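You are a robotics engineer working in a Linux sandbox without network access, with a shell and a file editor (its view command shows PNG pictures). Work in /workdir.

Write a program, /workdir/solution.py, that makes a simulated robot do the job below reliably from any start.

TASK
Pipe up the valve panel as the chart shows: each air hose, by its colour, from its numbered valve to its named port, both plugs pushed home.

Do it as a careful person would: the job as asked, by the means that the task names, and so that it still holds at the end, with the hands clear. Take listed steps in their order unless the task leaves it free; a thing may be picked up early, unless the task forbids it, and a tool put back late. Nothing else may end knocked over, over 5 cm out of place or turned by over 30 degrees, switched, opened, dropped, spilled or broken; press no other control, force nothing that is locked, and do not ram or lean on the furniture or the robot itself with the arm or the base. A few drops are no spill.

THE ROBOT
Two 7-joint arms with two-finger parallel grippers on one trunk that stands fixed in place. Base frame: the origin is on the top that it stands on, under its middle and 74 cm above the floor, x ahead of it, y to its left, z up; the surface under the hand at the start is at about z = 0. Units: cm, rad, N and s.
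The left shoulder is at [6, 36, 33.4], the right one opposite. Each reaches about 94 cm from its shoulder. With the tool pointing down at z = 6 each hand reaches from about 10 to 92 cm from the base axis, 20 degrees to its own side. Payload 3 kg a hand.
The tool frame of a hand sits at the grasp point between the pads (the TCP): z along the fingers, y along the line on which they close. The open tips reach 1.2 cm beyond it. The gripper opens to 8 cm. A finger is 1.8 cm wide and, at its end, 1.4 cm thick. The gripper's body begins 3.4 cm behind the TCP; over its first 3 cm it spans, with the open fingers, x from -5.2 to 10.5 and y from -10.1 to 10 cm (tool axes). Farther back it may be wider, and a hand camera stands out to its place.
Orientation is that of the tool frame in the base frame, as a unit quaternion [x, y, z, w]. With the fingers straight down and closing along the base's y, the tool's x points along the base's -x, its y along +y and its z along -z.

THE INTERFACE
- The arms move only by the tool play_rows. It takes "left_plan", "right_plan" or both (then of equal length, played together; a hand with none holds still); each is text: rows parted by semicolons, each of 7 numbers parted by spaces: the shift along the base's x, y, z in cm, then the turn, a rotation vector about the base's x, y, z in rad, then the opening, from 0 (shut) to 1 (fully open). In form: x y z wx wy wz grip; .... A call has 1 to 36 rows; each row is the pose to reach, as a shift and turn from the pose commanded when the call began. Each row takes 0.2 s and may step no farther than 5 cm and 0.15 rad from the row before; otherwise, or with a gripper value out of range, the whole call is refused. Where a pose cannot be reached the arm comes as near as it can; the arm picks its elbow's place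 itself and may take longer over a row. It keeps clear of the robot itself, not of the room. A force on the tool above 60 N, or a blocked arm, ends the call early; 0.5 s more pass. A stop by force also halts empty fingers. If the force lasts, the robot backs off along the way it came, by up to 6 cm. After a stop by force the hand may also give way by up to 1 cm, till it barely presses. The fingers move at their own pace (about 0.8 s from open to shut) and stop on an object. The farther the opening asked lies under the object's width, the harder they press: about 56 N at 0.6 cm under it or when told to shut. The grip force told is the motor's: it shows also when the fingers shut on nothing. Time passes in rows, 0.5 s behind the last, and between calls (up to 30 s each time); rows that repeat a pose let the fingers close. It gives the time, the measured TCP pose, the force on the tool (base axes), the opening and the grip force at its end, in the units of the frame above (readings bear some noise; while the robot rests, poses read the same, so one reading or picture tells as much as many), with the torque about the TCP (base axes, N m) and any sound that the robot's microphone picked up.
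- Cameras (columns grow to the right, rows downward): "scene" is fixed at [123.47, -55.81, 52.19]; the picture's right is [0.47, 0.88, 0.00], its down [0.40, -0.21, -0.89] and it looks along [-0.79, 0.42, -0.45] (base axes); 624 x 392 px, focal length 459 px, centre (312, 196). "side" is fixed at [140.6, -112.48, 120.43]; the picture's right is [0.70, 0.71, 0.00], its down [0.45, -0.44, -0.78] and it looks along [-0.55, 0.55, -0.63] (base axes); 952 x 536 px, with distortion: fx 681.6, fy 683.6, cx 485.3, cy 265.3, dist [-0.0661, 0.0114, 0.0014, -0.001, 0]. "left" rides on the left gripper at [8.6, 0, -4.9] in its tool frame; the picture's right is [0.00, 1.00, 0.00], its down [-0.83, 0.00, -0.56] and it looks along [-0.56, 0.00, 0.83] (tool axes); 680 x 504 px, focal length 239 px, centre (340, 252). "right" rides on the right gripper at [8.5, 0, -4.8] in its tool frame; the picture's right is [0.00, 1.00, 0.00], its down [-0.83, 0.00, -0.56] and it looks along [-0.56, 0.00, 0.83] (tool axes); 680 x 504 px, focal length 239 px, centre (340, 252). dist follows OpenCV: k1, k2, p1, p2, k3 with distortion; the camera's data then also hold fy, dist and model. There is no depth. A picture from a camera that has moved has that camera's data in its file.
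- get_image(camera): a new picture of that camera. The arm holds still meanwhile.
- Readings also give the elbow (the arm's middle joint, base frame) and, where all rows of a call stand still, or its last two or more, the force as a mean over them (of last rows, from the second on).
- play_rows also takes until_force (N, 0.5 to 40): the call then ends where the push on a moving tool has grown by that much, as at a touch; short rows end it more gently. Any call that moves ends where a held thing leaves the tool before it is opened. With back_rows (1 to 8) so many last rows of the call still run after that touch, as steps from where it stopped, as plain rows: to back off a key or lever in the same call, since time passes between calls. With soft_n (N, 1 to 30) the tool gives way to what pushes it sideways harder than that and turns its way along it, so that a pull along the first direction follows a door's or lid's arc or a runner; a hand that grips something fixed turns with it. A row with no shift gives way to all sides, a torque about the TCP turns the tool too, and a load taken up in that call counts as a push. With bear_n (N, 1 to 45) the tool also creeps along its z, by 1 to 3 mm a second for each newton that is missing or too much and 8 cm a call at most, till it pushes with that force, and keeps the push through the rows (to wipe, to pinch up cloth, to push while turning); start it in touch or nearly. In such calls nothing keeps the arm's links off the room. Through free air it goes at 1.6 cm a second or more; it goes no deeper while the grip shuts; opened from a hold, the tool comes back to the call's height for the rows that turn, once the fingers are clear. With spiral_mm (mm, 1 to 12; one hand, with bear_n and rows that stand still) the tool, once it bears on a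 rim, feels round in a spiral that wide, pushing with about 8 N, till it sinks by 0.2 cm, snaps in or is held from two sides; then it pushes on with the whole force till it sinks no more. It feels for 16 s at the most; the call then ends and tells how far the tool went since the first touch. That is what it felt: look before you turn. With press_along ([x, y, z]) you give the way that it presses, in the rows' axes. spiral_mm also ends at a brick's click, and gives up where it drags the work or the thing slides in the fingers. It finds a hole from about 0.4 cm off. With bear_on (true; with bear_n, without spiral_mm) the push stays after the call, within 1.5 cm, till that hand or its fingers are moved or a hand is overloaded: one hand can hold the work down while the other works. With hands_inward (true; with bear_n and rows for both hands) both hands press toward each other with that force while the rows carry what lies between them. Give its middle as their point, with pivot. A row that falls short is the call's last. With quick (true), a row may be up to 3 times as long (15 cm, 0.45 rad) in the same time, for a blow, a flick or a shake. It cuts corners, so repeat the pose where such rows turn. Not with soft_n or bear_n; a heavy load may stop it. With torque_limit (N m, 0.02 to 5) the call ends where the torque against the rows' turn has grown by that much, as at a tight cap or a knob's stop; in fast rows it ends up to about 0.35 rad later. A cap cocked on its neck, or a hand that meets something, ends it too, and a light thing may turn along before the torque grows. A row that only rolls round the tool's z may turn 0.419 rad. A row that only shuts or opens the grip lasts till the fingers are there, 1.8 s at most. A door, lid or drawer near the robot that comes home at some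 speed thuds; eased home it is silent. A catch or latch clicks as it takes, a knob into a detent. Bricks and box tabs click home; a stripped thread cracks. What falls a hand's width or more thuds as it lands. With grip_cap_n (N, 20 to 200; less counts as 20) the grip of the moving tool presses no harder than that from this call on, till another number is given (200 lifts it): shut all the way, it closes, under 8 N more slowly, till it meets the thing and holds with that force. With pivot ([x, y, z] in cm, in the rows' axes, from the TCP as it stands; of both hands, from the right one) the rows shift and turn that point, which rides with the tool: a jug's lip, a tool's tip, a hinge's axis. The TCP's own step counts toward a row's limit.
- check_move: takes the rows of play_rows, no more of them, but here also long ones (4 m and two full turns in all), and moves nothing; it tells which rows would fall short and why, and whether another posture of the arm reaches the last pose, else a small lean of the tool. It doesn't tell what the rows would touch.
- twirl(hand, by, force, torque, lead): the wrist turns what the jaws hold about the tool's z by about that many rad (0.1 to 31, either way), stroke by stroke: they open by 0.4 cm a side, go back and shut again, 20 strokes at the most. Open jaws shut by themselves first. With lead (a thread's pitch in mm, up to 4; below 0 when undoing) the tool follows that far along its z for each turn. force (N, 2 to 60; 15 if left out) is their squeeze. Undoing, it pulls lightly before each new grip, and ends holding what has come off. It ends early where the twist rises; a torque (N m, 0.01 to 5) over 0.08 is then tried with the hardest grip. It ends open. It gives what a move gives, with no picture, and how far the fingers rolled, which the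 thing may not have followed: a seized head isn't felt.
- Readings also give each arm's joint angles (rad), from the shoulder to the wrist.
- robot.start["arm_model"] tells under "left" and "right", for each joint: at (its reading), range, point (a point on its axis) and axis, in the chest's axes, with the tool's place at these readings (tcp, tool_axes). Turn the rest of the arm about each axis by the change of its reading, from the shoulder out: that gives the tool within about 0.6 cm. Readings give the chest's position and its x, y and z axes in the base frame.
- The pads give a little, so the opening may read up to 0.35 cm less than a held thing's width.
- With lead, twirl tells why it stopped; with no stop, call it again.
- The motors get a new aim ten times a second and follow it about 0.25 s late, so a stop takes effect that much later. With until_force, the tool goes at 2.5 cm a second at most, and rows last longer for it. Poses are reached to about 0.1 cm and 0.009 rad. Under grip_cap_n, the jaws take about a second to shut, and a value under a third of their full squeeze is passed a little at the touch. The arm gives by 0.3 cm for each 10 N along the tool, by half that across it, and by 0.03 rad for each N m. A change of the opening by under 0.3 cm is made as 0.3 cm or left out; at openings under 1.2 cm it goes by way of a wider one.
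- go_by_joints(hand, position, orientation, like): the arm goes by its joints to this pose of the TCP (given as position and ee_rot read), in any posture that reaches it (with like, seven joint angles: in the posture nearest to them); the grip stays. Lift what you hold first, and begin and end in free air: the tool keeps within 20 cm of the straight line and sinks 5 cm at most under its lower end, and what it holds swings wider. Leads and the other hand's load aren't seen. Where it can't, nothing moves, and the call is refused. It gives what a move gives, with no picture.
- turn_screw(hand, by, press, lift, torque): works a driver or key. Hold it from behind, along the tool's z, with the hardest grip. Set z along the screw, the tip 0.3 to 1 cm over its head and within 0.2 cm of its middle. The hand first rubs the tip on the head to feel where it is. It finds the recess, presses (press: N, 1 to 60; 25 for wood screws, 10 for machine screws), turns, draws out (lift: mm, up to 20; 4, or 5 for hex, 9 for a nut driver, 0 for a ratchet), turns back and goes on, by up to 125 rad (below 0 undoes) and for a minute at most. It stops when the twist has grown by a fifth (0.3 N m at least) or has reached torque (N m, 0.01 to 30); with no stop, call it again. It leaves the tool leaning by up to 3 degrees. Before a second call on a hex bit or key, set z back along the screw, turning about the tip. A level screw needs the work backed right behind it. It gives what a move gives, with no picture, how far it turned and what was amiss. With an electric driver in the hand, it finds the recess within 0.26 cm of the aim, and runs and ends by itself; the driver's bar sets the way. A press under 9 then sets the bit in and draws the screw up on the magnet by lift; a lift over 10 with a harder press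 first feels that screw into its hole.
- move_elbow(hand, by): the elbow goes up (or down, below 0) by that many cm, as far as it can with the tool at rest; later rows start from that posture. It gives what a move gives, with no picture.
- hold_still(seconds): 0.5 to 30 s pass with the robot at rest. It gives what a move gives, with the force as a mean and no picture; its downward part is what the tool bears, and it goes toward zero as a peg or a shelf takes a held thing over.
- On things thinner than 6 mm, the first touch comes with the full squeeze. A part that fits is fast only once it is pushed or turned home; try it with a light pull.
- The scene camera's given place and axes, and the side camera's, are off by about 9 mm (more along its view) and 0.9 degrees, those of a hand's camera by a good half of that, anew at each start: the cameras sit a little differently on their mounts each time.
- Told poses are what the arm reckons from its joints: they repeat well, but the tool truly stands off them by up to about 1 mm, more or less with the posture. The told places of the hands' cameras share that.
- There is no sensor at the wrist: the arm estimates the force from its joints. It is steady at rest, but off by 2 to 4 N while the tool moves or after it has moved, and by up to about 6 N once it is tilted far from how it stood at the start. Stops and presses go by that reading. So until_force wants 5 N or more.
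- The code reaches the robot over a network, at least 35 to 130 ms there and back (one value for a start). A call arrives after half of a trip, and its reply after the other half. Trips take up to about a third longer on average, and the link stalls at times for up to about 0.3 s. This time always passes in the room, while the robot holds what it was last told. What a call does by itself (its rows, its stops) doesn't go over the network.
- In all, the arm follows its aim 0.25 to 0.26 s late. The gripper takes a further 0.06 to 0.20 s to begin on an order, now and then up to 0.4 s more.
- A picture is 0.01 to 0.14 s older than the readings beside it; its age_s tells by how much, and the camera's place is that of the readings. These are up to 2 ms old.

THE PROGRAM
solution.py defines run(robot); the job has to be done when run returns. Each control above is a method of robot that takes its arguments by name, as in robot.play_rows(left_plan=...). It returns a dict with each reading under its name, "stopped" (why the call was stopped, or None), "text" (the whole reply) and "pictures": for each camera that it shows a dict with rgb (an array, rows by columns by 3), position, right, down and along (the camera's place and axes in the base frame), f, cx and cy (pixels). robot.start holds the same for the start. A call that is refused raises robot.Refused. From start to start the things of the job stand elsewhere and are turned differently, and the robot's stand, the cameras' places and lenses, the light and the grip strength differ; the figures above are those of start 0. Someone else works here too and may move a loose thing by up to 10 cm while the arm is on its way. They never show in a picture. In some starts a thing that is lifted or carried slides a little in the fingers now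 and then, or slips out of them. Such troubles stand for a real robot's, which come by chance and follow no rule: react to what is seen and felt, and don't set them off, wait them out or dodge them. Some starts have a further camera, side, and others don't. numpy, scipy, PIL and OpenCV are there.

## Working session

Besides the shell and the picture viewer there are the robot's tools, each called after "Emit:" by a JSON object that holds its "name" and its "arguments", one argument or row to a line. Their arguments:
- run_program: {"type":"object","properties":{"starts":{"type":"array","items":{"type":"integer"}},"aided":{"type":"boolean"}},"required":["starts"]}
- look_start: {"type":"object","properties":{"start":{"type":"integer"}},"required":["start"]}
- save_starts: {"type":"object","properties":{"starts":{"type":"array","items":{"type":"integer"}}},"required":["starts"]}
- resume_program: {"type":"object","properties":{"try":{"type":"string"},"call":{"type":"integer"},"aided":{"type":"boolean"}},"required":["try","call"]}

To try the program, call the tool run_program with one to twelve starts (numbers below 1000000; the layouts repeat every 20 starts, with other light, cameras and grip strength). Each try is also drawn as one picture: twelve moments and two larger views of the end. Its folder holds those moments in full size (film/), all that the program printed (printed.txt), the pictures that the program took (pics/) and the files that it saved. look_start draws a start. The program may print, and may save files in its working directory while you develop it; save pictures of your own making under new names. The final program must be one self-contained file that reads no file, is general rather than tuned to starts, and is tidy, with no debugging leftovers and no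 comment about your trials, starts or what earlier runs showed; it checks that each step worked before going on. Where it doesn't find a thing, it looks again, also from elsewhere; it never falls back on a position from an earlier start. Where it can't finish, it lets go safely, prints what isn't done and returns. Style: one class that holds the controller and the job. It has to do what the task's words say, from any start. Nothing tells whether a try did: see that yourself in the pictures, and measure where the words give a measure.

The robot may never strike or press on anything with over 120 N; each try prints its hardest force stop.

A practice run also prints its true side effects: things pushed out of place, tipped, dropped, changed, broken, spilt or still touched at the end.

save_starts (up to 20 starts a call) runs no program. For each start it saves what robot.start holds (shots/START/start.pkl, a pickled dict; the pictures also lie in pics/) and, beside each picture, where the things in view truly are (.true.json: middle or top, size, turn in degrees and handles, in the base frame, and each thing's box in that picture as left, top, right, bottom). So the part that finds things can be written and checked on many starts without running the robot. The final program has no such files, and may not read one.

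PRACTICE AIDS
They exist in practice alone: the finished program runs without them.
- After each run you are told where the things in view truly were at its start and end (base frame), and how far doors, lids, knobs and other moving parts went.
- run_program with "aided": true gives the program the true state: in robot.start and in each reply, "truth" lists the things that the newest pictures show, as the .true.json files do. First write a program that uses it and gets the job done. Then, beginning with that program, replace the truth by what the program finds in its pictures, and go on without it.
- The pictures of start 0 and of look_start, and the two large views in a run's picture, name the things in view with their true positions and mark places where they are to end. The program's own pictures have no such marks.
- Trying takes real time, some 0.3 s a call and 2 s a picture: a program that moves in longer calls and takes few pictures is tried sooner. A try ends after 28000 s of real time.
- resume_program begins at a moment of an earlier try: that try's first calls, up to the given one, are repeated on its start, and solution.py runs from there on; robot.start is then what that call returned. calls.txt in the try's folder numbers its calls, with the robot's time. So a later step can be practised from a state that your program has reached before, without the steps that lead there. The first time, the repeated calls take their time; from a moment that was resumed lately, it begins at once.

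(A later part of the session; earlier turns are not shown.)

```bash
cd /workdir && cat build.sh && wc -l src/* dev/* && cat src/0_head.py src/a_geom.py
```

```text
#!/bin/bash
# build.sh [dev file]: concatenates src into solution.py, with a dev tail if given
cd /workdir; cat src/*.py > solution.py
if [ -n "$1" ]; then cat dev/log.py "$1" >> solution.py; fi
python3 -c "compile(open('solution.py').read(),'s','exec')"
   45 src/0_head.py
   88 src/a_geom.py
   95 src/b_panel.py
  156 src/c_hoses.py
   62 src/c_tchart.py
  174 src/d_arm.py
  482 src/e_job.py
   39 dev/base.py
   24 dev/e1.py
   20 dev/e2.py
   34 dev/e3.py
   20 dev/e4.py
    9 dev/e5.py
   15 dev/e6.py
    6 dev/full.py
   33 dev/kin.py
   53 dev/log.py
   42 dev/vis.py
 1397 total
"""Pipes up the valve panel as its chart shows. Lengths are in cm, angles in rad."""
from itertools import product
from types import SimpleNamespace as Bag

import cv2
import numpy as np
from scipy.ndimage import map_coordinates
from scipy.optimize import least_squares, linear_sum_assignment
from scipy.spatial.transform import Rotation

UP = np.array([0.0, 0.0, 1.0])

# The robot.
HANDS = ("left", "right")
OTHER = {"left": "right", "right": "left"}
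PARKED = np.array([-1.1, -0.6, 0, 2.1, 0, 1.4, -0.8])
RAISE = np.array([0, -0.5, 0, -0.3, 0, 0, 0])
JOINT_ROOM = 0.08
CAMERA_PLACE = np.array([8.7, 0.0, -4.9])
CAMERA_AXES = np.array([[0, -0.827, -0.562], [1, 0, 0], [0, -0.562, 0.827]])

# The make of the panel. Its place, pitch and height are measured at every start.
ROWS = 7
PITCH = 4.2
FIRST_PORT = 34.2
SOCKET_HEIGHT = 4.0
VALVE_TOP = 9.9
PORT_TOP = 8.2

# The make of the hoses, between and about the middles of their plugs.
HOSE_LENGTH = 63
PLUG_RADIUS = 0.72
PLUG_TIP = 2.2
STEM = 1.5

# How a plug is held: the TCP's place behind its middle; the fingers' lean, with the camera ahead
# of the plug or behind it.
GRIP_BACK = 1.0
PLUG_GRIPS = ((0.32, True), (0.5, True), (0.38, False), (0.22, False))

# Where the camera stands to look over the table: along the panel, out from it, up.
SURVEY_SPOTS = ((30, 20, 42), (30, 25, 50), (14, 16, 40), (46, 16, 40))
ROUNDS = 70


# ---------------------------------------------------------------- geometry and pictures


def unit(v):
    v = np.asarray(v, float)
    return v / np.linalg.norm(v, axis=-1, keepdims=True)


def level(angle):
    """The horizontal unit vector with this bearing."""
    return np.array([np.cos(angle), np.sin(angle), 0.0])


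def bearing(v):
    return float(np.arctan2(v[1], v[0]))


def wrap(angle):
    return (angle + np.pi) % (2 * np.pi) - np.pi


def turn(vector):
    return Rotation.from_rotvec(vector).as_matrix()


def turn_between(start, end):
    return Rotation.from_matrix(end @ np.swapaxes(start, -1, -2)).as_rotvec()


def tool_axes(heading, lean, camera_ahead=True):
    """The tool's axes with the fingers leaning from straight down toward a heading."""
    z = np.sin(lean) * level(heading) - np.cos(lean) * UP
    x = (np.cos(lean) * level(heading) + np.sin(lean) * UP) * (1 if camera_ahead else -1)
    return np.column_stack([x, np.cross(z, x), z])


def make_view(picture, camera):
    """A picture with its camera; pixel centres lie at whole numbers."""
    axes = np.column_stack([picture["right"], picture["down"], picture["along"]])
    return Bag(camera=camera, rgb=np.ascontiguousarray(picture["rgb"]),
               place=np.array(picture["position"], float),
               axes=Rotation.from_matrix(axes).as_matrix(),
               focal=picture["f"], centre=np.array([picture["cx"], picture["cy"]]) - 0.5)


def remount(view, error):
    """The view with its camera shifted and turned by a mounting error."""
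    return Bag(**{**vars(view), "place": view.place + view.axes @ error[:3],
                  "axes": view.axes @ turn(error[3:])})


def project(view, points):
    """Pixels of points in space; those behind the camera land far outside."""
    local = (np.asarray(points) - view.place) @ view.axes
    ray = local[..., :2] / np.maximum(local[..., 2:], 1e-3)
    return np.clip(view.centre + view.focal * ray, -9999, 9999)


def in_frame(view, pixels, margin=2):
    """Which pixels lie in the part of a hand's picture that the fingers leave free."""
    size = np.array([view.rgb.shape[1], view.centre[1] + 0.33 * view.focal])
    return ((pixels >= margin) & (pixels <= size - 1 - margin)).all(-1)


def sample(image, pixels):
    """The image's values at a two-dimensional array of pixels."""
    return cv2.remap(image, pixels.astype(np.float32), None, cv2.INTER_LINEAR,
                     borderMode=cv2.BORDER_REPLICATE)


def lattice(origin, across, down, columns, rows):
    """The points of a plane, laid out like a picture."""
    return origin + columns[None, :, None] * across + rows[:, None, None] * down


def span(low, high, step):
    return low + step * np.arange(round((high - low) / step) + 1)


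def ramp(value, zero, one):
    return np.clip((value - zero) / (one - zero), 0, 1).astype(np.float32)


def disc(radius):
    size = 2 * int(round(radius)) + 1
    return cv2.getStructuringElement(cv2.MORPH_ELLIPSE, (size, size))
```

```bash
cd /workdir && cat src/d_arm.py && cat dev/log.py dev/full.py lib.py
```

```text
# ---------------------------------------------------------------- the arms


def make_arm(model, chest):
    axes = unit(model["axis"])
    cross = np.array([np.cross(np.eye(3), axis) for axis in axes])
    points = np.vstack([model["point"], model["tcp"]]) + chest
    low, high = np.array(model["range"]).T
    return Bag(at=np.array(model["at"]), low=low, high=high, axes=axes, cross=cross,
               shoulder=points[0], links=np.diff(points, axis=0),
               tool=Rotation.from_matrix(np.transpose(model["tool_axes"])).as_matrix())


def chain(arm, postures):
    """Joint points (the TCP last), joint axes and tool axes for a stack of postures."""
    change = (np.atleast_2d(postures) - arm.at)[..., None, None]
    turns = np.eye(3) + np.sin(change) * arm.cross + (1 - np.cos(change)) * (arm.cross @ arm.cross)
    points, axes = np.empty((len(change), 8, 3)), np.empty((len(change), 7, 3))
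    points[:, 0], total = arm.shoulder, np.eye(3)
    for joint in range(7):
        total = total @ turns[:, joint]
        axes[:, joint] = total @ arm.axes[joint]
        points[:, joint + 1] = points[:, joint] + total @ arm.links[joint]
    return points, axes, total @ arm.tool


def reach(arm, postures, place, tool, steps):
    """Moves postures to a tool pose by the least joint motion; also tells which got there."""
    for step in range(steps + 1):
        points, axes, now = chain(arm, postures)
        error = np.hstack([(place - points[:, 7]) / 100, turn_between(now, tool)])
        if step == steps:
            return postures, np.abs(error).max(1) < 1e-3
        jacobian = np.concatenate([np.cross(axes, points[:, 7:] - points[:, :7]) / 100, axes], 2)
        normal = jacobian.transpose(0, 2, 1) @ jacobian + 1e-4 * np.eye(6)
        move = (jacobian @ np.linalg.solve(normal, error[..., None]))[..., 0]
        move /= np.maximum(1, np.abs(move).max(1, keepdims=True) / 0.5)
        postures = np.clip(postures + move, arm.low, arm.high)


def joint_room(arm, postures):
    """How far postures stay from the joints' ends, a stretched elbow and a folded wrist."""
    ends = np.minimum(postures - arm.low, arm.high - postures).min(-1)
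    return np.minimum(ends, np.minimum(postures[..., 3] - 0.62, 2.3 - postures[..., 5]))


def postures_for(arm, place, tool):
    """A spread of postures that all give this tool pose."""
    seeds = np.random.default_rng(0).uniform([-1.6, -0.6, -1.4, 1.2, -2.6, -0.3, -3.4],
                                             [1.9, 1.1, 1.4, 2.8, 2.6, 1.4, 1.9], (64, 7))
    found, there = reach(arm, seeds, place, tool, 18)
    found = found[there & (joint_room(arm, found) > JOINT_ROOM)]
    return found[np.unique(np.round(found / 0.25), axis=0, return_index=True)[1]]


def between(poses, shift=4.0, angle=0.14):
    """Poses in even steps along straight legs, without the first."""
    steps = []
    for (start, first), (end, last) in zip(poses, poses[1:]):
        vector = turn_between(first, last)
        count = int(max(np.linalg.norm(end - start) / shift, np.linalg.norm(vector) / angle)) + 1
        steps += [(start + (end - start) * part, turn(vector * part) @ first)
                  for part in np.arange(1, count + 1) / count]
    return steps


def hand_shape():
    """Balls (x, y, z, radius in tool axes) round the gripper's body, its box and its camera."""
    balls = [(x, y, z, 0.5) for y in span(-9.75, 9.75, 1.95) for side in (-1, 1)
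             for x, z in ((1.8 * side, -3.95), (2.2 * side, -9.8))]
    balls += [(x, y, z, 0.2) for y in (-1.5, 1.5)
              for x, z in ((-3.2, -4.9), (-4.1, -4.9), (-5.0, -4.9), (-5.0, -8.2))]
    balls += [(9.2, 0, -6.5, 1.9), (6.3, 0, -7.6, 1.4), (4.0, 0, -8.6, 1.4)]
    return np.array(balls)


HAND_BALLS = hand_shape()
LINK_RADII = np.array([7, 7, 7, 6.5, 6.5, 6.5, 6.5, 6.3, 6, 5, 4.2, 5.2, 5.5, 5.2, 5, 4.6, 3, 3])


def arm_shape(arm, postures):
    """Middles of the balls round the links and round the hand, and the TCP."""
    points, axes, tool = chain(arm, postures)
    shoulder, upper, elbow, wrist, tcp = (points[:, k] for k in (0, 2, 3, 4, 7))
    back = axes[:, 4] * np.sign(((elbow - wrist) * axes[:, 4]).sum(1, keepdims=True))
    side, down = -np.sign(arm.shoulder[1]) * axes[:, 5], tool[..., 2]
    links = [shoulder + 6 * axes[:, 1], shoulder - 6 * axes[:, 1],
             0.65 * shoulder + 0.35 * upper, 0.4 * shoulder + 0.6 * upper,
             0.2 * shoulder + 0.5 * upper + 0.3 * elbow,
             elbow + 5.5 * axes[:, 3], elbow - 5.5 * axes[:, 3],
             wrist + 31 * back, wrist + 23 * back, wrist + 16 * back + 5 * side,
             wrist + 8 * back + 8.5 * side, wrist + 8 * side, wrist,
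             tcp - 20.7 * down, tcp - 24 * down, tcp - 14 * down,
             tcp + tool @ np.array([-4.2, 4.2, -12.5]), tcp + tool @ np.array([-4.2, -4.2, -12.5])]
    return np.stack(links, 1), tcp[:, None] + HAND_BALLS[:, :3] @ tool.transpose(0, 2, 1), tcp


def box_distance(points, middle, axes, half):
    beyond = np.abs((points - middle) @ axes) - half
    return np.linalg.norm(np.maximum(beyond, 0), axis=-1) + np.minimum(beyond.max(-1), 0)


def rod_distance(points, start, end, radius):
    line = np.subtract(end, start)
    part = np.clip((points - start) @ line / (line @ line), 0, 1)
    return np.linalg.norm(points - start - part[..., None] * line, axis=-1) - radius


def balls_distance(points, middles, radii):
    squares = (points ** 2).sum(-1)[..., None] + (middles ** 2).sum(-1)[..., None, :] \
        - 2 * points @ np.swapaxes(middles, -1, -2)
    return (np.sqrt(np.maximum(squares, 0)) - radii).min(-1)



def room_distance(panel, points):
    """Distance to the panel, the chart behind it, the robot's post and its arms' bases."""
    along, depth, height = np.moveaxis((points - on_table(panel, 0, 0)) @ panel.axes, -1, 0)
    chart = np.maximum(abs(along - 30) - 24, 0.866 * abs(depth - 26.3) + 0.5 * (height - 28))
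    valves = box_distance(points, on_table(panel, 3 * panel.pitch, -4.2), panel.axes,
                          [3.6 * panel.pitch, 4.2, VALVE_TOP])
    ports = box_distance(points, on_table(panel, panel.length - 3 * panel.pitch, -2.7), panel.axes,
                         [3.6 * panel.pitch, 2.7, PORT_TOP])
    mirrored = np.stack([points[..., 0], abs(points[..., 1]), points[..., 2]], -1)
    return np.min([chart, valves, ports,
                   box_distance(points, [0, 0, 0], np.eye(3), [7, 6, 12]),
                   rod_distance(points, [-1, 0, 10], [-13, 0, 70], 3),
                   box_distance(mirrored, [1.8, 36, 0], np.eye(3), [11.4, 9.5, 14]),
                   rod_distance(mirrored, [6, 36, 0], [6, 36, 26], 7.5)], axis=0)


def hand_gap(panel, place, tool):
    """The gap between the hand alone and the room or the table."""
    balls = place + HAND_BALLS[:, :3] @ tool.T
    return (np.minimum(room_distance(panel, balls), balls[:, 2] - panel.table)
            - HAND_BALLS[:, 3]).min()


def fingers_drop(tool):
    """How far the fingers' lowest corner lies under the TCP."""
    return 0.9 * abs(tool[2, 0]) - 1.2 * tool[2, 2]


def standing(panel, place, tool):
    """The pose over a place in which the fingers just clear the table."""
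    return np.r_[place[:2], panel.table + fingers_drop(tool) + 0.1], tool


def raised(pose, height):
    return pose[0] + height * UP, pose[1]


def hovering(pose):
    """The pose from which the hand's camera has a close look at where it is to grip."""
    place, tool = pose
    return place + 9 * UP - 7 * max(tool[2, 0], 0) * level(bearing(tool[:, 0])), tool


def plug_route(panel, plug, socket, grip):
    """The poses that take a plug from the table into a socket."""
    pick = standing(panel, plug.place - GRIP_BACK * level(plug.heading),
                    tool_axes(plug.heading, *grip))
    tool = tool_axes(panel.heading, *grip)
    mouth = (panel.sockets[socket] - (GRIP_BACK + PLUG_TIP) * panel.inward
             + (pick[0][2] - panel.table - PLUG_RADIUS) * UP)
    carry = [raised(pick, 2), (pick[0] + 9.5 * UP - 2 * level(plug.heading), pick[1]),
             (mouth - 4 * panel.inward + 6.5 * UP, tool),
             (mouth - 1.3 * panel.inward + 3 * UP, tool), (mouth - 1.2 * panel.inward, tool)]
    seat = (mouth + STEM * panel.inward, tool)
    leave = (seat[0] + 9 * UP - 5 * panel.inward, tool)
    return Bag(pick=pick, carry=carry, mouth=(mouth, tool), leave=leave,
               poses=[hovering(pick), raised(pick, 2), pick, *carry, seat, leave])



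import pickle, time, traceback
np.set_printoptions(precision=2, suppress=True, linewidth=200)
class Spy:
    """dev: logs calls to log.txt and keeps pictures"""
    def __init__(s, robot):
        s.r=robot; s.start=robot.start; s.Refused=robot.Refused; s.lines=[]; s.n=0; s.pics=[]; s.job=None; s.truth=robot.start.get('truth')
    def log(s,*a): s.lines.append(' '.join(str(x) for x in a))
    def __getattr__(s,name):
        def call(**kw):
            s.n+=1
            h=kw.get('hand') or kw.get('camera') or ('left' if 'left_plan' in kw else 'right')
            opts={k:v for k,v in kw.items() if k not in('left_plan','right_plan','hand','orientation','position','like','press_along')}
            try: r=getattr(s.r,name)(**kw)
            except s.Refused as e:
                s.log(s.n,name,h,'REFUSED',str(e)[:300],np.array(kw.get('like',0))); print('REFUSED',name,str(e)[:150]); raise
            s.truth=r.get('truth',s.truth)
            if name=='get_image':
                p=dict(r['pictures'][h]); p['cam']=h; p['n']=s.n; p['truth']=s.truth; p['tag']=traceback.extract_stack()[-3].name+'/'+traceback.extract_stack()[-4].name
                p['rgb']=cv2.imencode('.png',p['rgb'])[1]; s.pics.append(p); s.log(s.n,'pic',len(s.pics)-1,h,p['tag'])
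            elif h+'_position' in r:
                q=np.array(r[h+'_joint angles'])
                heard=[l for l in r['text'].split('\n') if l.startswith('heard')]
                s.log(s.n,r['t'],name[:4],h[0],r[h+'_position'],'F',r[h+'_contact_force'],'w',r[h+'_grip_width'],'q',q,('dq %.2f'%abs(q-kw['like']).max()) if 'like' in kw else '',opts or '',heard or '',(r['stopped'] or '')[:150])
            return r
        return call
    def save(s):
        open('log.txt','w').write('\n'.join(s.lines)+'\n')
        j=s.job
        state={k:v for k,v in vars(j).items() if k not in('robot','reply','sightings')}
        pickle.dump(dict(pics=s.pics,state=state),open('data.pkl','wb'))
def fmt(x):
    if isinstance(x,(float,np.floating)): return '%.2f'%x
    if isinstance(x,(tuple,list)): return '('+' '.join(fmt(y) for y in x)+')'
    return str(x)
def _note(self,*a,**k):
    spy=self.robot; out=[fmt(x) for x in a]
    if 'colour' in k: spy.colour=k['colour']
    if 'plug' in k: spy.colour=k['plug'].colour
    tr=[x for x in (spy.truth or []) if x['name']==str(vars(spy).get('colour'))+' hose plug']
    if 'hand' in k and tr:
        p,R=self.pose(k['hand']); x=min(tr,key=lambda x:np.linalg.norm(x['centre']-p)); h=bearing(R[:,2]); d=x['centre']-p
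        out+=['inhand',fmt((d@level(h),d@level(h+np.pi/2),d[2])),'tilt',str(x.get('tilt'))]
    if 'plug' in k and tr:
        p=k['plug']; d=min((p.place-x['centre'] for x in tr),key=np.linalg.norm); out+=['err',fmt((d@level(p.heading),d@level(p.heading+np.pi/2),d[2]))]
    if 'end' in k or 'table' in k:
        T=k.get('table') or self.table; im=T.picture.copy(); px=lambda p:np.round((np.asarray(p)-T.corner)@T.axes).astype(np.int32)
        p=k['end'].plug if 'end' in k else k.get('plug')
        if 'end' in k: cv2.polylines(im,[px(k['end'].line)],False,(255,0,255))
        if p: cv2.polylines(im,[px(patch(p.place,p.heading,np.array([-2.2,2.2]),np.array([-1.2,1.2])).reshape(4,3)[[0,1,3,2]])],True,(0,255,255))
        cv2.imwrite('%s_%03d.jpg'%('s' if 'end' in k else 'c',spy.n),im[...,::-1])
    spy.log('#' if a[0].isupper() else '#   ',spy.n,*out)
PanelPiper.note=_note
def run(robot):
    spy=Spy(robot); j=spy.job=PanelPiper(spy); t=time.process_time()
    try:
        j.pipe_up()
    finally:
        print('seated',len(j.seated),'setbacks',j.setbacks.astype(int),'rounds',sum('WORK' in l for l in spy.lines),'cpu',round(time.process_time()-t)); spy.save()
import glob,pickle,sys,time,json
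for _f in sorted(glob.glob('/workdir/src/*.py')): exec(compile(open(_f).read(),_f,'exec'))
np.set_printoptions(precision=3,suppress=True,linewidth=170)
def start(i): return pickle.load(open(f'/workdir/shots/{i}/start.pkl','rb'))
def tile(ims,nc,out='tmp/a.png'):
    ims=list(ims); H=max(i.shape[0] for i in ims); W=max(i.shape[1] for i in ims)
    ims=[np.pad(i if i.ndim==3 else np.dstack([i]*3),((0,H-i.shape[0]+2),(0,W-i.shape[1]+2),(0,0))) for i in ims]
    while len(ims)%nc: ims.append(ims[0]*0)
    cv2.imwrite(out,np.vstack([np.hstack(ims[k:k+nc]) for k in range(0,len(ims),nc)])[...,::-1])
def label(im,t,at=(2,12),c=(255,255,0)):
    im=np.ascontiguousarray(im); cv2.putText(im,str(t),at,0,.45,(0,0,0),3); cv2.putText(im,str(t),at,0,.45,c,1); return im
def load(folder):
    D=pickle.load(open(f'{folder}/data.pkl','rb')); st=Bag(**D['state']); V=[]
    for p in D['pics']:
        p['rgb']=cv2.imdecode(p['rgb'],1); v=remount(make_view(p,p['cam']),st.mounts[p['cam']]); v.tag=p['tag']; v.truth=p['truth']; v.n=p['n']; V.append(v)
    return st,V
def folder(i): return sorted(glob.glob(f'/workdir/runs/00[789]_start{i}'))[-1]
COL=dict(red=(255,0,0),orange=(255,140,0),yellow=(255,255,0),green=(0,200,0),blue=(40,110,255),white=(255,255,255),black=(200,0,200))
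def paint(T):
    return np.clip(sum(l[...,None]*np.array(COL[c]) for c,l in T.layers.items()),0,255).astype(np.uint8)
def px(T,p): return np.round((np.asarray(p)-T.corner)@T.axes).astype(np.int32)
def job(i,f=None):
    st,V=load(f or folder(i)); j=PanelPiper(Bag(start=start(i%20))); j.panel=st.panel; j.mounts=st.mounts; j.hands=['right','left']
    j.chart={'blue':(0,9),'red':(1,7),'yellow':(2,8),'green':(3,11),'black':(4,10),'white':(5,13),'orange':(6,12)}
    return j,V
```

```bash
cd /workdir && cat src/e_job.py
```

```text
# ---------------------------------------------------------------- the job


class PanelPiper:
    """Drives the robot and pipes up the panel."""

    def __init__(self, robot):
        self.robot, self.reply = robot, robot.start
        self.arms = {hand: make_arm(robot.start["arm_model"][hand], robot.start["chest position"])
                     for hand in HANDS}
        self.opening = dict.fromkeys(HANDS, 8.0)
        self.mounts = dict.fromkeys(HANDS, np.zeros(6))
        self.frame = make_view(robot.start["pictures"]["left"], "left")
        self.socket_views, self.hands = [], []
        self.panel = self.chart = self.table = None
        self.seated, self.setbacks = set(), np.zeros(2 * ROWS)
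        self.random = np.random.default_rng(0)

    # ------------------------------------------------------------ readings and motion

    def pose(self, hand):
        return (np.array(self.reply[f"{hand}_position"]),
                Rotation.from_quat(self.reply[f"{hand}_ee_rot"]).as_matrix())

    def posture(self, hand):
        return np.array(self.reply[f"{hand}_joint angles"])

    def play(self, hand, steps, **options):
        """Plays rows of shifts and turns at the hand's present opening."""
        plan = "; ".join(" ".join(f"{value:.4f}" for value in [*step, self.opening[hand] / 8])
                         for step in steps)
        self.reply = self.robot.play_rows(**{f"{hand}_plan": plan}, **options)

    def move(self, hand, poses, shift=3.0, **options):
        """Takes the tool along straight legs; tells whether it went on without a stop."""
        steps = between([self.pose(hand), *poses], shift)
        for first in range(0, len(steps), 36):
            place, tool = self.pose(hand)
            self.play(hand, [np.r_[aim - place, turn_between(tool, axes)]
                             for aim, axes in steps[first:first + 36]], **options)
            if self.reply["stopped"]:
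                return False
        return True

    def clearance(self, hand, postures, beside=None, floor=0.0):
        """The least gap of each posture to the room, the table, the other arm and itself."""
        other = OTHER[hand]
        links, balls, tcp = arm_shape(self.arms[hand], postures)
        their_links, their_balls, _ = arm_shape(self.arms[other],
                                                PARKED if beside is None else beside)
        middles = np.concatenate([links[:, 4:], balls], 1)
        radii = np.r_[LINK_RADII[4:] + 1, HAND_BALLS[:, 3]]
        if floor:
            middles, radii = np.concatenate([middles, tcp[:, None]], 1), np.r_[radii, 3]
        gaps = np.min([room_distance(self.panel, middles),
                       middles[..., 2] - self.panel.table - floor,
                       balls_distance(middles, their_links, LINK_RADII + 2),
                       balls_distance(middles, their_balls[:, ::6], 7)], axis=0) - radii
        own = balls_distance(middles[:, 7:], links[:, :5], LINK_RADII[:5] + 1) - radii[7:]
        return np.minimum(gaps.min(1), own.min(1))

    def travel(self, hand, goal):
        """Takes an empty hand through free air to a posture; tells whether it got there."""
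        arm, start, beside = self.arms[hand], self.posture(hand), self.posture(OTHER[hand])
        ends = np.minimum(self.clearance(hand, [start, goal], beside, 4.0), 3.0) - 0.3
        parts = np.linspace(0, 1, 41)
        wanted = np.interp(parts, [0, 0.08, 0.3, 0.7, 0.92, 1], np.repeat([ends[0], 2.7, ends[1]], 2))
        for spread in np.linspace(0, 1.1, 400):
            via = (start + goal) / 2 + spread * (self.random.normal(size=7) * 0.7 + RAISE)
            via = np.clip(via, arm.low + 0.2, arm.high - 0.2)
            path = np.vstack([np.linspace(start, via, 21), np.linspace(via, goal, 21)[1:]])
            if joint_room(arm, via) > 0 and (self.clearance(hand, path, beside, 4.0) > wanted).all():
                break
        else:
            return False
        points, _, tools = chain(arm, path)
        last = 0
        for k in range(1, len(path)):
            if k == 40 or k == 20 and spread or abs(path[k + 1] - path[last])[:6].max() > 0.9:
                try:
                    self.reply = self.robot.go_by_joints(
                        hand=hand, position=points[k, 7].tolist(), like=path[k].tolist(),
                        orientation=Rotation.from_matrix(tools[k]).as_quat().tolist())
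                except self.robot.Refused:
                    return False
                if self.reply["stopped"] or abs(self.posture(hand) - path[k]).max() > 0.5:
                    return False
                last = k
        return True

    def go(self, hand, goal):
        """Parks the other arm and travels; tells whether that worked."""
        self.hands.sort(key=lambda name: name != hand)
        for arm, posture, near in ((OTHER[hand], PARKED, 0.3), (hand, goal, 0.03)):
            if abs(self.posture(arm) - posture).max() > near \
                    and not any(self.travel(arm, posture) for _ in range(3)):
                return False
        return True

    def plan(self, hand, poses, starts=None):
        """The best posture from which the tool can follow these poses, and its cost; or None."""
        arm, least = self.arms[hand], JOINT_ROOM if starts is None else 0.01
        if min(hand_gap(self.panel, *pose) for pose in poses) < 0.1:
            return None
        postures = starts = postures_for(arm, *poses[0]) if starts is None else starts
        rooms = np.full(len(starts), 0.5)
        for place, tool in between(poses, 5.0, 0.25):
            if len(starts):
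                postures, there = reach(arm, postures, place, tool, 3)
                rooms = np.minimum(rooms, joint_room(arm, postures))
                keep = there & (rooms > least) & (self.clearance(hand, postures) > 0.1)
                starts, postures, rooms = starts[keep], postures[keep], rooms[keep]
        if not len(starts):
            return None
        costs = (0.15 * np.linalg.norm(starts - self.posture(hand), axis=1) + 0.25 / rooms
                 + 0.5 * (hand != self.hands[0]))
        return Bag(hand=hand, posture=starts[costs.argmin()], cost=costs.min())

    def set_fingers(self, hand, opening):
        """Opens or shuts the fingers and gives the width that they reach."""
        self.opening[hand] = opening
        self.play(hand, np.zeros((4, 6)))
        return self.reply[f"{hand}_grip_width"]

    def touch_down(self, hand, pose):
        """Lowers the fingers till they touch; gives their height over the table there."""
        if not self.move(hand, [raised(pose, 2)], 2.0):
            return np.inf
        self.move(hand, [raised(pose, -0.9)], 0.15, until_force=7)
        place, tool = self.pose(hand)
        self.move(hand, [(np.r_[pose[0][:2], place[2] + 0.1], pose[1])])
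        return place[2] - fingers_drop(tool) - self.panel.table

    def let_go(self, hand):
        """Opens the fingers a little and draws the hand up."""
        self.set_fingers(hand, max(self.reply[f"{hand}_grip_width"] + 0.9, 2.3)
                         if self.opening[hand] == 0 else self.opening[hand])
        place, tool = self.pose(hand)
        self.move(hand, [(place + 2 * UP - 0.5 * tool[:, 2], tool),
                         (np.r_[(place - 6 * tool[:, 2])[:2], self.panel.table + 13], tool)], 2.0)

    # ------------------------------------------------------------ looking

    def snap(self, hand):
        return make_view(self.robot.get_image(camera=hand)["pictures"][hand], hand)

    def vantage(self, hand, eye, tool):
        """The nearest free posture that puts the hand's camera at eye; or None."""
        postures = postures_for(self.arms[hand], eye - tool @ CAMERA_PLACE, tool)
        if len(postures):
            postures = postures[self.clearance(hand, postures, floor=4.0) > 1.5]
        return min(postures, key=lambda p: np.linalg.norm(p - self.posture(hand)), default=None)

    def view_from(self, eye, tool):
        return Bag(**{**vars(self.frame), "place": eye, "axes": tool @ CAMERA_AXES})

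    def look_at(self, points, eye):
        """A view from eye that takes in these points, by whichever hand gets there; or None."""
        tools = [tool_axes(self.panel.heading + swing, lean) for lean in (0.36, 0, -0.4, 0.7)
                 for swing in (0, 0.3, -0.3, np.pi, np.pi + 0.3, np.pi - 0.3)]
        tools = [tool for tool in tools
                 if in_frame(self.frame, project(self.view_from(eye, tool), points), 12).all()]
        for hand in list(self.hands):
            postures = [self.vantage(hand, eye, tool) for tool in tools]
            nearest = min((p for p in postures if p is not None), default=None,
                          key=lambda p: np.linalg.norm(p - self.posture(hand)))
            if nearest is not None and self.go(hand, nearest):
                return remount(self.snap(hand), self.mounts[hand])
        return None

    def find_panel(self):
        """Raises both hands and finds the panel roughly from above."""
        for hand in HANDS:
            place, tool = self.pose(hand)
            self.move(hand, [(np.r_[place[:2], 52], tool)], 4.0)
        for x, y in ((54, 20), (62, 38), (40, 30)):
            spots = {"left": np.array([x, y, 56.0]), "right": np.array([x, -y, 56.0])}
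            for hand in sorted(HANDS, key=lambda h: self.pose(h)[0][1] / spots[h][1]):
                self.move(hand, [(spots[hand], tool_axes(np.pi, 0.33))], 4.0)
            self.panel = guess_panel([self.snap(hand) for hand in HANDS])
            if self.panel:
                return
        raise RuntimeError("the panel was not found")

    def calibrate(self, hand):
        """Views the sockets from all round, to fix the panel and this hand's camera."""
        stands = []
        for along, swing, lean in product((10, 22, 38, 50), np.arange(8) * np.pi / 4, (0.0, 0.65)):
            eye = on_table(self.panel, along, 15, 23)
            tool = tool_axes(self.panel.heading + swing, lean)
            count = len(sockets_in_view(self.view_from(eye, tool), self.panel))
            if count >= 5:
                stands.append(Bag(eye=eye, tool=tool, worth=count, novelty=9.0))
        seen = 0
        while stands and seen < 6:
            stand = stands.pop(np.argmax([s.worth * s.novelty for s in stands]))
            posture = self.vantage(hand, stand.eye, stand.tool)
            if posture is None or not self.go(hand, posture):
                continue
            seen += self.sight_sockets(self.snap(hand), first=not seen)
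            for s in stands:
                s.novelty = min(s.novelty, np.linalg.norm(turn_between(s.tool, stand.tool))
                                + np.linalg.norm(s.eye - stand.eye) / 40)
        if seen >= 3:
            self.hands.insert(0, hand)

    def sight_sockets(self, view, first):
        """Refits panel and cameras with the sockets in this view; tells whether there were any."""
        def sighting(view, slip=0.0):
            panel = make_panel(self.panel.fit + np.r_[slip * PITCH * self.panel.along, 0, 0, 0])
            return view, *find_rings(remount(view, self.mounts[view.camera]), panel, 1.7, 3.0)

        newest = max((sighting(view, slip) for slip in ((0, -0.5, 0.5, -1, 1) if first else (0,))),
                     key=lambda found: len(found[1]))
        if len(newest[1]) < 3:
            return False
        sightings = [found for found in map(sighting, self.socket_views) if found[1]]
        self.panel, self.mounts = adjust(self.panel, self.mounts, [*sightings, newest])
        self.socket_views.append(view)
        return True

    def study_chart(self):
        """Reads the chart and the ports' labels."""
        labels = np.array([label_plane(self.panel, socket) for socket in self.panel.sockets[ROWS:]])
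        for along, out, up in ((0, 0, 0), (-8, 3, 4), (8, 2, 2), (-16, 6, 9), (0, 10, 14)):
            sheet = self.look_at(chart_plane(self.panel)[::50, ::40],
                                 on_table(self.panel, 34 + along, 4 + out, 36 + up))
            ports = self.look_at(labels[:, ::23, ::41],
                                 on_table(self.panel, 44 + along, 15 + out, 22 + up))
            self.chart = sheet and ports and read_chart(sheet, ports, self.panel)
            if self.chart:
                return
        raise RuntimeError("the chart could not be read")

    def survey(self, spot):
        """Looks over the table from a spot and lists the hoses' loose ends."""
        along, out, height = spot
        corners = [on_table(self.panel, along + side * height, out + edge * height)
                   for side in (-1, 1) for edge in (-0.48, 0.45)]
        view = self.look_at(corners, on_table(self.panel, *spot))
        if view is None:
            return []
        self.table = map_table(view, self.panel, on_table(self.panel, 30, 22, 0.6), (130, 64), 0.15)
        return [end for colour in self.chart for end in self.loose_ends(colour)]

    def loose_ends(self, colour):
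        """This hose's unplugged ends, each with its socket and the hose's line from it on."""
        wanted = [socket for socket in self.chart[colour] if socket not in self.seated]
        line = find_hose(self.table, colour) if wanted else []
        if len(line) < 12:
            return []
        anchor = None
        if len(wanted) == 2:
            lines = sorted([line, line[::-1]], key=lambda way: way[0] @ self.panel.along)
        else:
            anchor = self.panel.sockets[sum(self.chart[colour]) - wanted[0]] - 2 * self.panel.inward
            nearest = np.linalg.norm(line - anchor, axis=1).argmin()
            lines = [line if 2 * nearest > len(line) else line[::-1]]
        return [Bag(colour=colour, socket=socket, line=way, anchor=anchor,
                    plug=fit_plug(self.table, colour, way[0], bearing(way[0] - way[3])))
                for socket, way in zip(wanted, lines)]

    def close_look(self, hand, place, height):
        view = remount(self.snap(hand), self.mounts[hand])
        middle = np.r_[place[:2], self.panel.table + height]
        return map_table(view, self.panel, middle, (26, 26), 0.08, self.table.split)

    # ------------------------------------------------------------ plugging in

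    def plan_plugging(self, plug, socket):
        """The best arm, grip and posture to take this plug straight to its socket; or None."""
        plans = []
        for rank, grip in enumerate(PLUG_GRIPS):
            for hand in self.hands:
                plan = self.plan(hand, plug_route(self.panel, plug, socket, grip).poses)
                if plan:
                    plan.grip, plan.cost = grip, plan.cost + 0.5 * rank
                    plans.append(plan)
        return min(plans, key=lambda plan: plan.cost, default=None)

    def plug_in(self, end, plan):
        """Picks up a plug and pushes it home; tells whether it sits."""
        hand = plan.hand
        if not self.go(hand, plan.posture):
            return False
        table = self.close_look(hand, end.plug.place, PLUG_RADIUS)
        plug = fit_plug(table, end.colour, end.plug.place, end.plug.heading)
        route = plug_route(self.panel, plug, end.socket, plan.grip)
        self.note("close", plug.place - end.plug.place, plug.doubt, hemmed_in(table, plug), plug=plug, table=table)
        if plug.doubt > 0.4 or hemmed_in(table, plug) \
                or not self.plan(hand, [self.pose(hand), *route.poses[1:]], self.posture(hand)[None]):
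            return False
        self.opening[hand] = 2.4
        height = self.touch_down(hand, route.pick)
        self.note("touch", height)
        if height > 0.35 or not 1.2 < self.set_fingers(hand, 0) < 1.75:
            self.let_go(hand)
            return False
        self.note("held", hand=hand, colour=end.colour)
        seated = self.carry(hand, route.carry, end) and self.insert(hand, *route.mouth)
        if not seated and self.reply[f"{hand}_grip_width"] > 0.25:
            self.carry(hand, route.carry[::-1], end)
            self.touch_down(hand, route.pick)
        self.let_go(hand)
        return seated

    def carry(self, hand, poses, end):
        """Carries a hose's end, feeling for a taut hose; tells whether it arrived in the grip."""
        guard = {} if end.anchor is None else {"until_force": 16}
        arrived = self.move(hand, poses, 2.0, **guard) and self.reply[f"{hand}_grip_width"] > 0.25
        self.note("carried", arrived, hand=hand, colour=end.colour)
        return arrived

    def insert(self, hand, mouth, tool):
        """Feels the plug into its socket and pushes till it snaps; tells whether it did."""
        inward, still = self.panel.inward, np.zeros((5, 6))
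        for lift in (0, 0.45, -0.45):
            self.move(hand, [(mouth + lift * UP - 0.5 * inward, tool)], 0.5)
            self.note("mouth", hand=hand)
            for options in ({"bear_n": 12, "spiral_mm": 5}, {"bear_n": 26}, {"bear_n": 36},
                            {"bear_n": 45}):
                self.play(hand, still, press_along=inward.tolist(), **options)
                depth = (self.pose(hand)[0] - mouth) @ inward
                self.note("push", options["bear_n"], (self.pose(hand)[0] - mouth) @ self.panel.axes, "heard: snap" in self.reply["text"], hand=hand)
                if "heard: snap" in self.reply["text"]:
                    self.relax(hand)
                    return True
                if depth < 0.35:
                    break
            self.relax(hand)
            self.move(hand, [(self.pose(hand)[0] - (depth + 1) * inward, tool)], 0.3)
        return False

    def relax(self, hand):
        """Eases off the push against the panel."""
        for _ in range(6):
            push = -np.dot(self.reply[f"{hand}_contact_force"], self.panel.inward)
            if push < 5:
                return
            self.play(hand, [np.r_[-0.014 * push * self.panel.inward, 0, 0, 0]])

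    # ------------------------------------------------------------ laying a plug free

    def holds(self, end):
        """Ways to take hold of a hose near a loose end, the most promising first."""
        free, holds = len(end.line) - (6 if end.anchor is None else 18), []
        for back in (0, 5, 7, 9, 12, 15, 19, 23, 28, 34, 41, 49, 57):
            if back > free or back == 0 and end.plug.doubt > 0.5:
                continue
            place, heading, width = end.plug.place, end.plug.heading, 2.4
            if back:
                place, width = end.line[back], 1.5
                heading = bearing(end.line[back - 2] - end.line[back + 2])
            for skew in (0, 0.4, -0.4, 0.8, -0.8) + ((1.15, -1.15) if back else ()):
                opening = (width + 1.8 * np.sin(abs(skew))) / np.cos(skew)
                crowd = crowding(self.table, end.colour, place, heading + skew, 1.4, opening / 2 + 1.6)
                for lean, ahead in product((0, 0.35, -0.35, 0.7, -0.7), (True, False)):
                    pose = standing(self.panel, place - 0.4 * level(heading),
                                    tool_axes(heading + skew, lean, ahead))
                    cost = (0.25 * back + 2 * abs(skew) + abs(lean)
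                            + (crowd > 0.1) * (12 if back or skew or lean else 2.5)
                            + 2 * self.setbacks[end.socket] * self.random.random())
                    if hand_gap(self.panel, *pose) > 0.5:
                        holds.append(Bag(back=back, place=place, heading=heading, skew=skew,
                                         opening=opening, pose=pose, cost=cost))
        return sorted(holds, key=lambda hold: hold.cost)

    def awkwardness(self, colour, place, heading):
        """How badly a plug at this place would lie for being picked up."""
        pose = standing(self.panel, place, tool_axes(heading, 0))
        along, depth, _ = (place - self.panel.origin) @ self.panel.axes
        return (1.5 * max(0, 13.5 - room_distance(self.panel, pose[0]))
                + 0.5 * max(0, place[0] - 72) + 0.3 * max(0, 20 - place[0])
                + 0.2 * max(0, abs(along - 30) - 38) + 0.3 * max(0, depth + 12)
                + min(crowding(self.table, colour, place, heading, 3.0, 3.2), 3)
                + 0.3 * min(crowding(self.table, colour, place, heading, 4.0, 5.0), 6))

    def lay_downs(self, end, hold):
        """Poses in which to put a held hose down, those that free its plug best first."""
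        stiff, options = np.exp(-(hold.back / 14) ** 2), []
        chord = np.linalg.norm(end.plug.place - hold.place)
        for far, way, swing in product((4, 7, 10, 14, 19), np.arange(16) * np.pi / 8, (0, 0.5, -0.5)):
            step = far * level(hold.heading + way)
            target, tail = hold.place + step, end.plug.place - hold.place - (1 - stiff) * step
            if end.anchor is not None and np.linalg.norm(target - end.anchor) > max(
                    HOSE_LENGTH - hold.back - 9, np.linalg.norm(hold.place - end.anchor)):
                continue
            plug = target + tail * min(1, chord / (np.linalg.norm(tail) + 1e-6))
            cost = (self.awkwardness(end.colour, plug, end.plug.heading + stiff * swing)
                    + (1 - stiff) * self.awkwardness(end.colour, target, hold.heading + swing)
                    + far * (0.1 - 0.05 * stiff * np.cos(way))
                    + 2 * abs(swing - 0.03 * far * np.sin(way) * stiff)
                    + self.setbacks[end.socket] * self.random.random())
            options.append((cost, (hold.pose[0] + step,
                                   turn((swing - hold.skew) * UP) @ hold.pose[1])))
        return [pose for _, pose in sorted(options, key=lambda option: option[0])]

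    def plan_shift(self, end):
        """An arm, a hold and a place that lay this end's plug free; or None."""
        for hold in self.holds(end)[:120]:
            approach = [hovering(hold.pose), raised(hold.pose, 2), hold.pose]
            hands = [hand for hand in self.hands if self.plan(hand, approach)]
            for pose, hand in product(self.lay_downs(end, hold)[:5] if hands else (), hands):
                plan = self.plan(hand, [*approach, raised(hold.pose, 6), raised(pose, 6), pose,
                                        raised(pose, 11)])
                if plan:
                    plan.hold, plan.lay_down = hold, pose
                    return plan
        return None

    def shift(self, end, plan):
        """Takes a hose by its plug or farther along and lays it elsewhere; tells if it did."""
        hand, hold = plan.hand, plan.hold
        if not self.go(hand, plan.posture):
            return False
        table = self.close_look(hand, hold.place, 0.35 if hold.back else PLUG_RADIUS)
        if hold.back:
            place = centre_on_hose(table, end.colour, hold.place, hold.heading)
        else:
            plug = fit_plug(table, end.colour, hold.place, hold.heading)
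            place = plug.place if plug.doubt < 0.5 else None
        self.note("close", None if place is None else place - hold.place, table=table)
        if place is None:
            return False
        pose = standing(self.panel, hold.pose[0] + place - hold.place, hold.pose[1])
        if hand_gap(self.panel, *pose) < 0.1:
            return False
        self.opening[hand] = hold.opening
        height = self.touch_down(hand, pose)
        held = height < 1.3 and 0.25 < self.set_fingers(hand, 0) < (1.4 if hold.back else 1.9)
        self.note("touch", height, self.reply[f"{hand}_grip_width"])
        moved = held and self.carry(hand, [raised(pose, 6), raised(plan.lay_down, 6)], end)
        if moved:
            self.touch_down(hand, plan.lay_down)
        self.let_go(hand)
        return moved

    # ------------------------------------------------------------ the whole

    def urgency(self, end):
        """Ends near the sockets come first, before other hoses are laid over them."""
        along, depth, _ = (end.plug.place - self.panel.origin) @ self.panel.axes
        return (-depth + 0.7 * max(0, abs(along - 30) - 32) - 8 * (end.anchor is not None)
                + 7 * hemmed_in(self.table, end.plug) + 15 * (end.plug.doubt > 0.5)
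                + 5 * self.setbacks[end.socket])

    def work_on(self, end):
        """Plugs an end in or lays it free for that; tells whether there was a way to try."""
        ready = end.plug.doubt < 0.5 and not hemmed_in(self.table, end.plug) \
            and self.setbacks[end.socket] % 2 == 0
        plan = ready and self.plan_plugging(end.plug, end.socket)
        self.note("WORK", end.colour, end.socket, (end.plug.place - self.panel.origin) @ self.panel.axes, wrap(end.plug.heading - self.panel.heading), end.plug.doubt, len(end.line), ready, plan and (plan.hand, plan.grip, plan.cost), end=end)
        if plan:
            if self.plug_in(end, plan):
                self.seated.add(end.socket)
            else:
                self.setbacks[end.socket] += 1
            return True
        plan = self.plan_shift(end)
        self.note("shift", plan and (plan.hand, plan.hold.back, plan.hold.skew, plan.hold.pose[1][2, 0], plan.hold.cost, (plan.lay_down[0] - plan.hold.pose[0]) @ self.panel.axes))
        if plan and self.shift(end, plan):
            self.setbacks[end.socket] += self.setbacks[end.socket] % 2
        else:
            self.setbacks[end.socket] += 1
        return bool(plan)

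    def pipe_up(self):
        self.find_panel()
        for hand in HANDS:
            self.calibrate(hand)
        self.study_chart()
        spot = 0
        for _ in range(ROUNDS):
            ends = sorted(self.survey(SURVEY_SPOTS[spot % len(SURVEY_SPOTS)]), key=self.urgency)
            if not any(self.work_on(end) for end in ends):
                spot += 1
            if len(self.seated) == 2 * ROWS:
                return

    def note(self, *args, **more):
        pass
```

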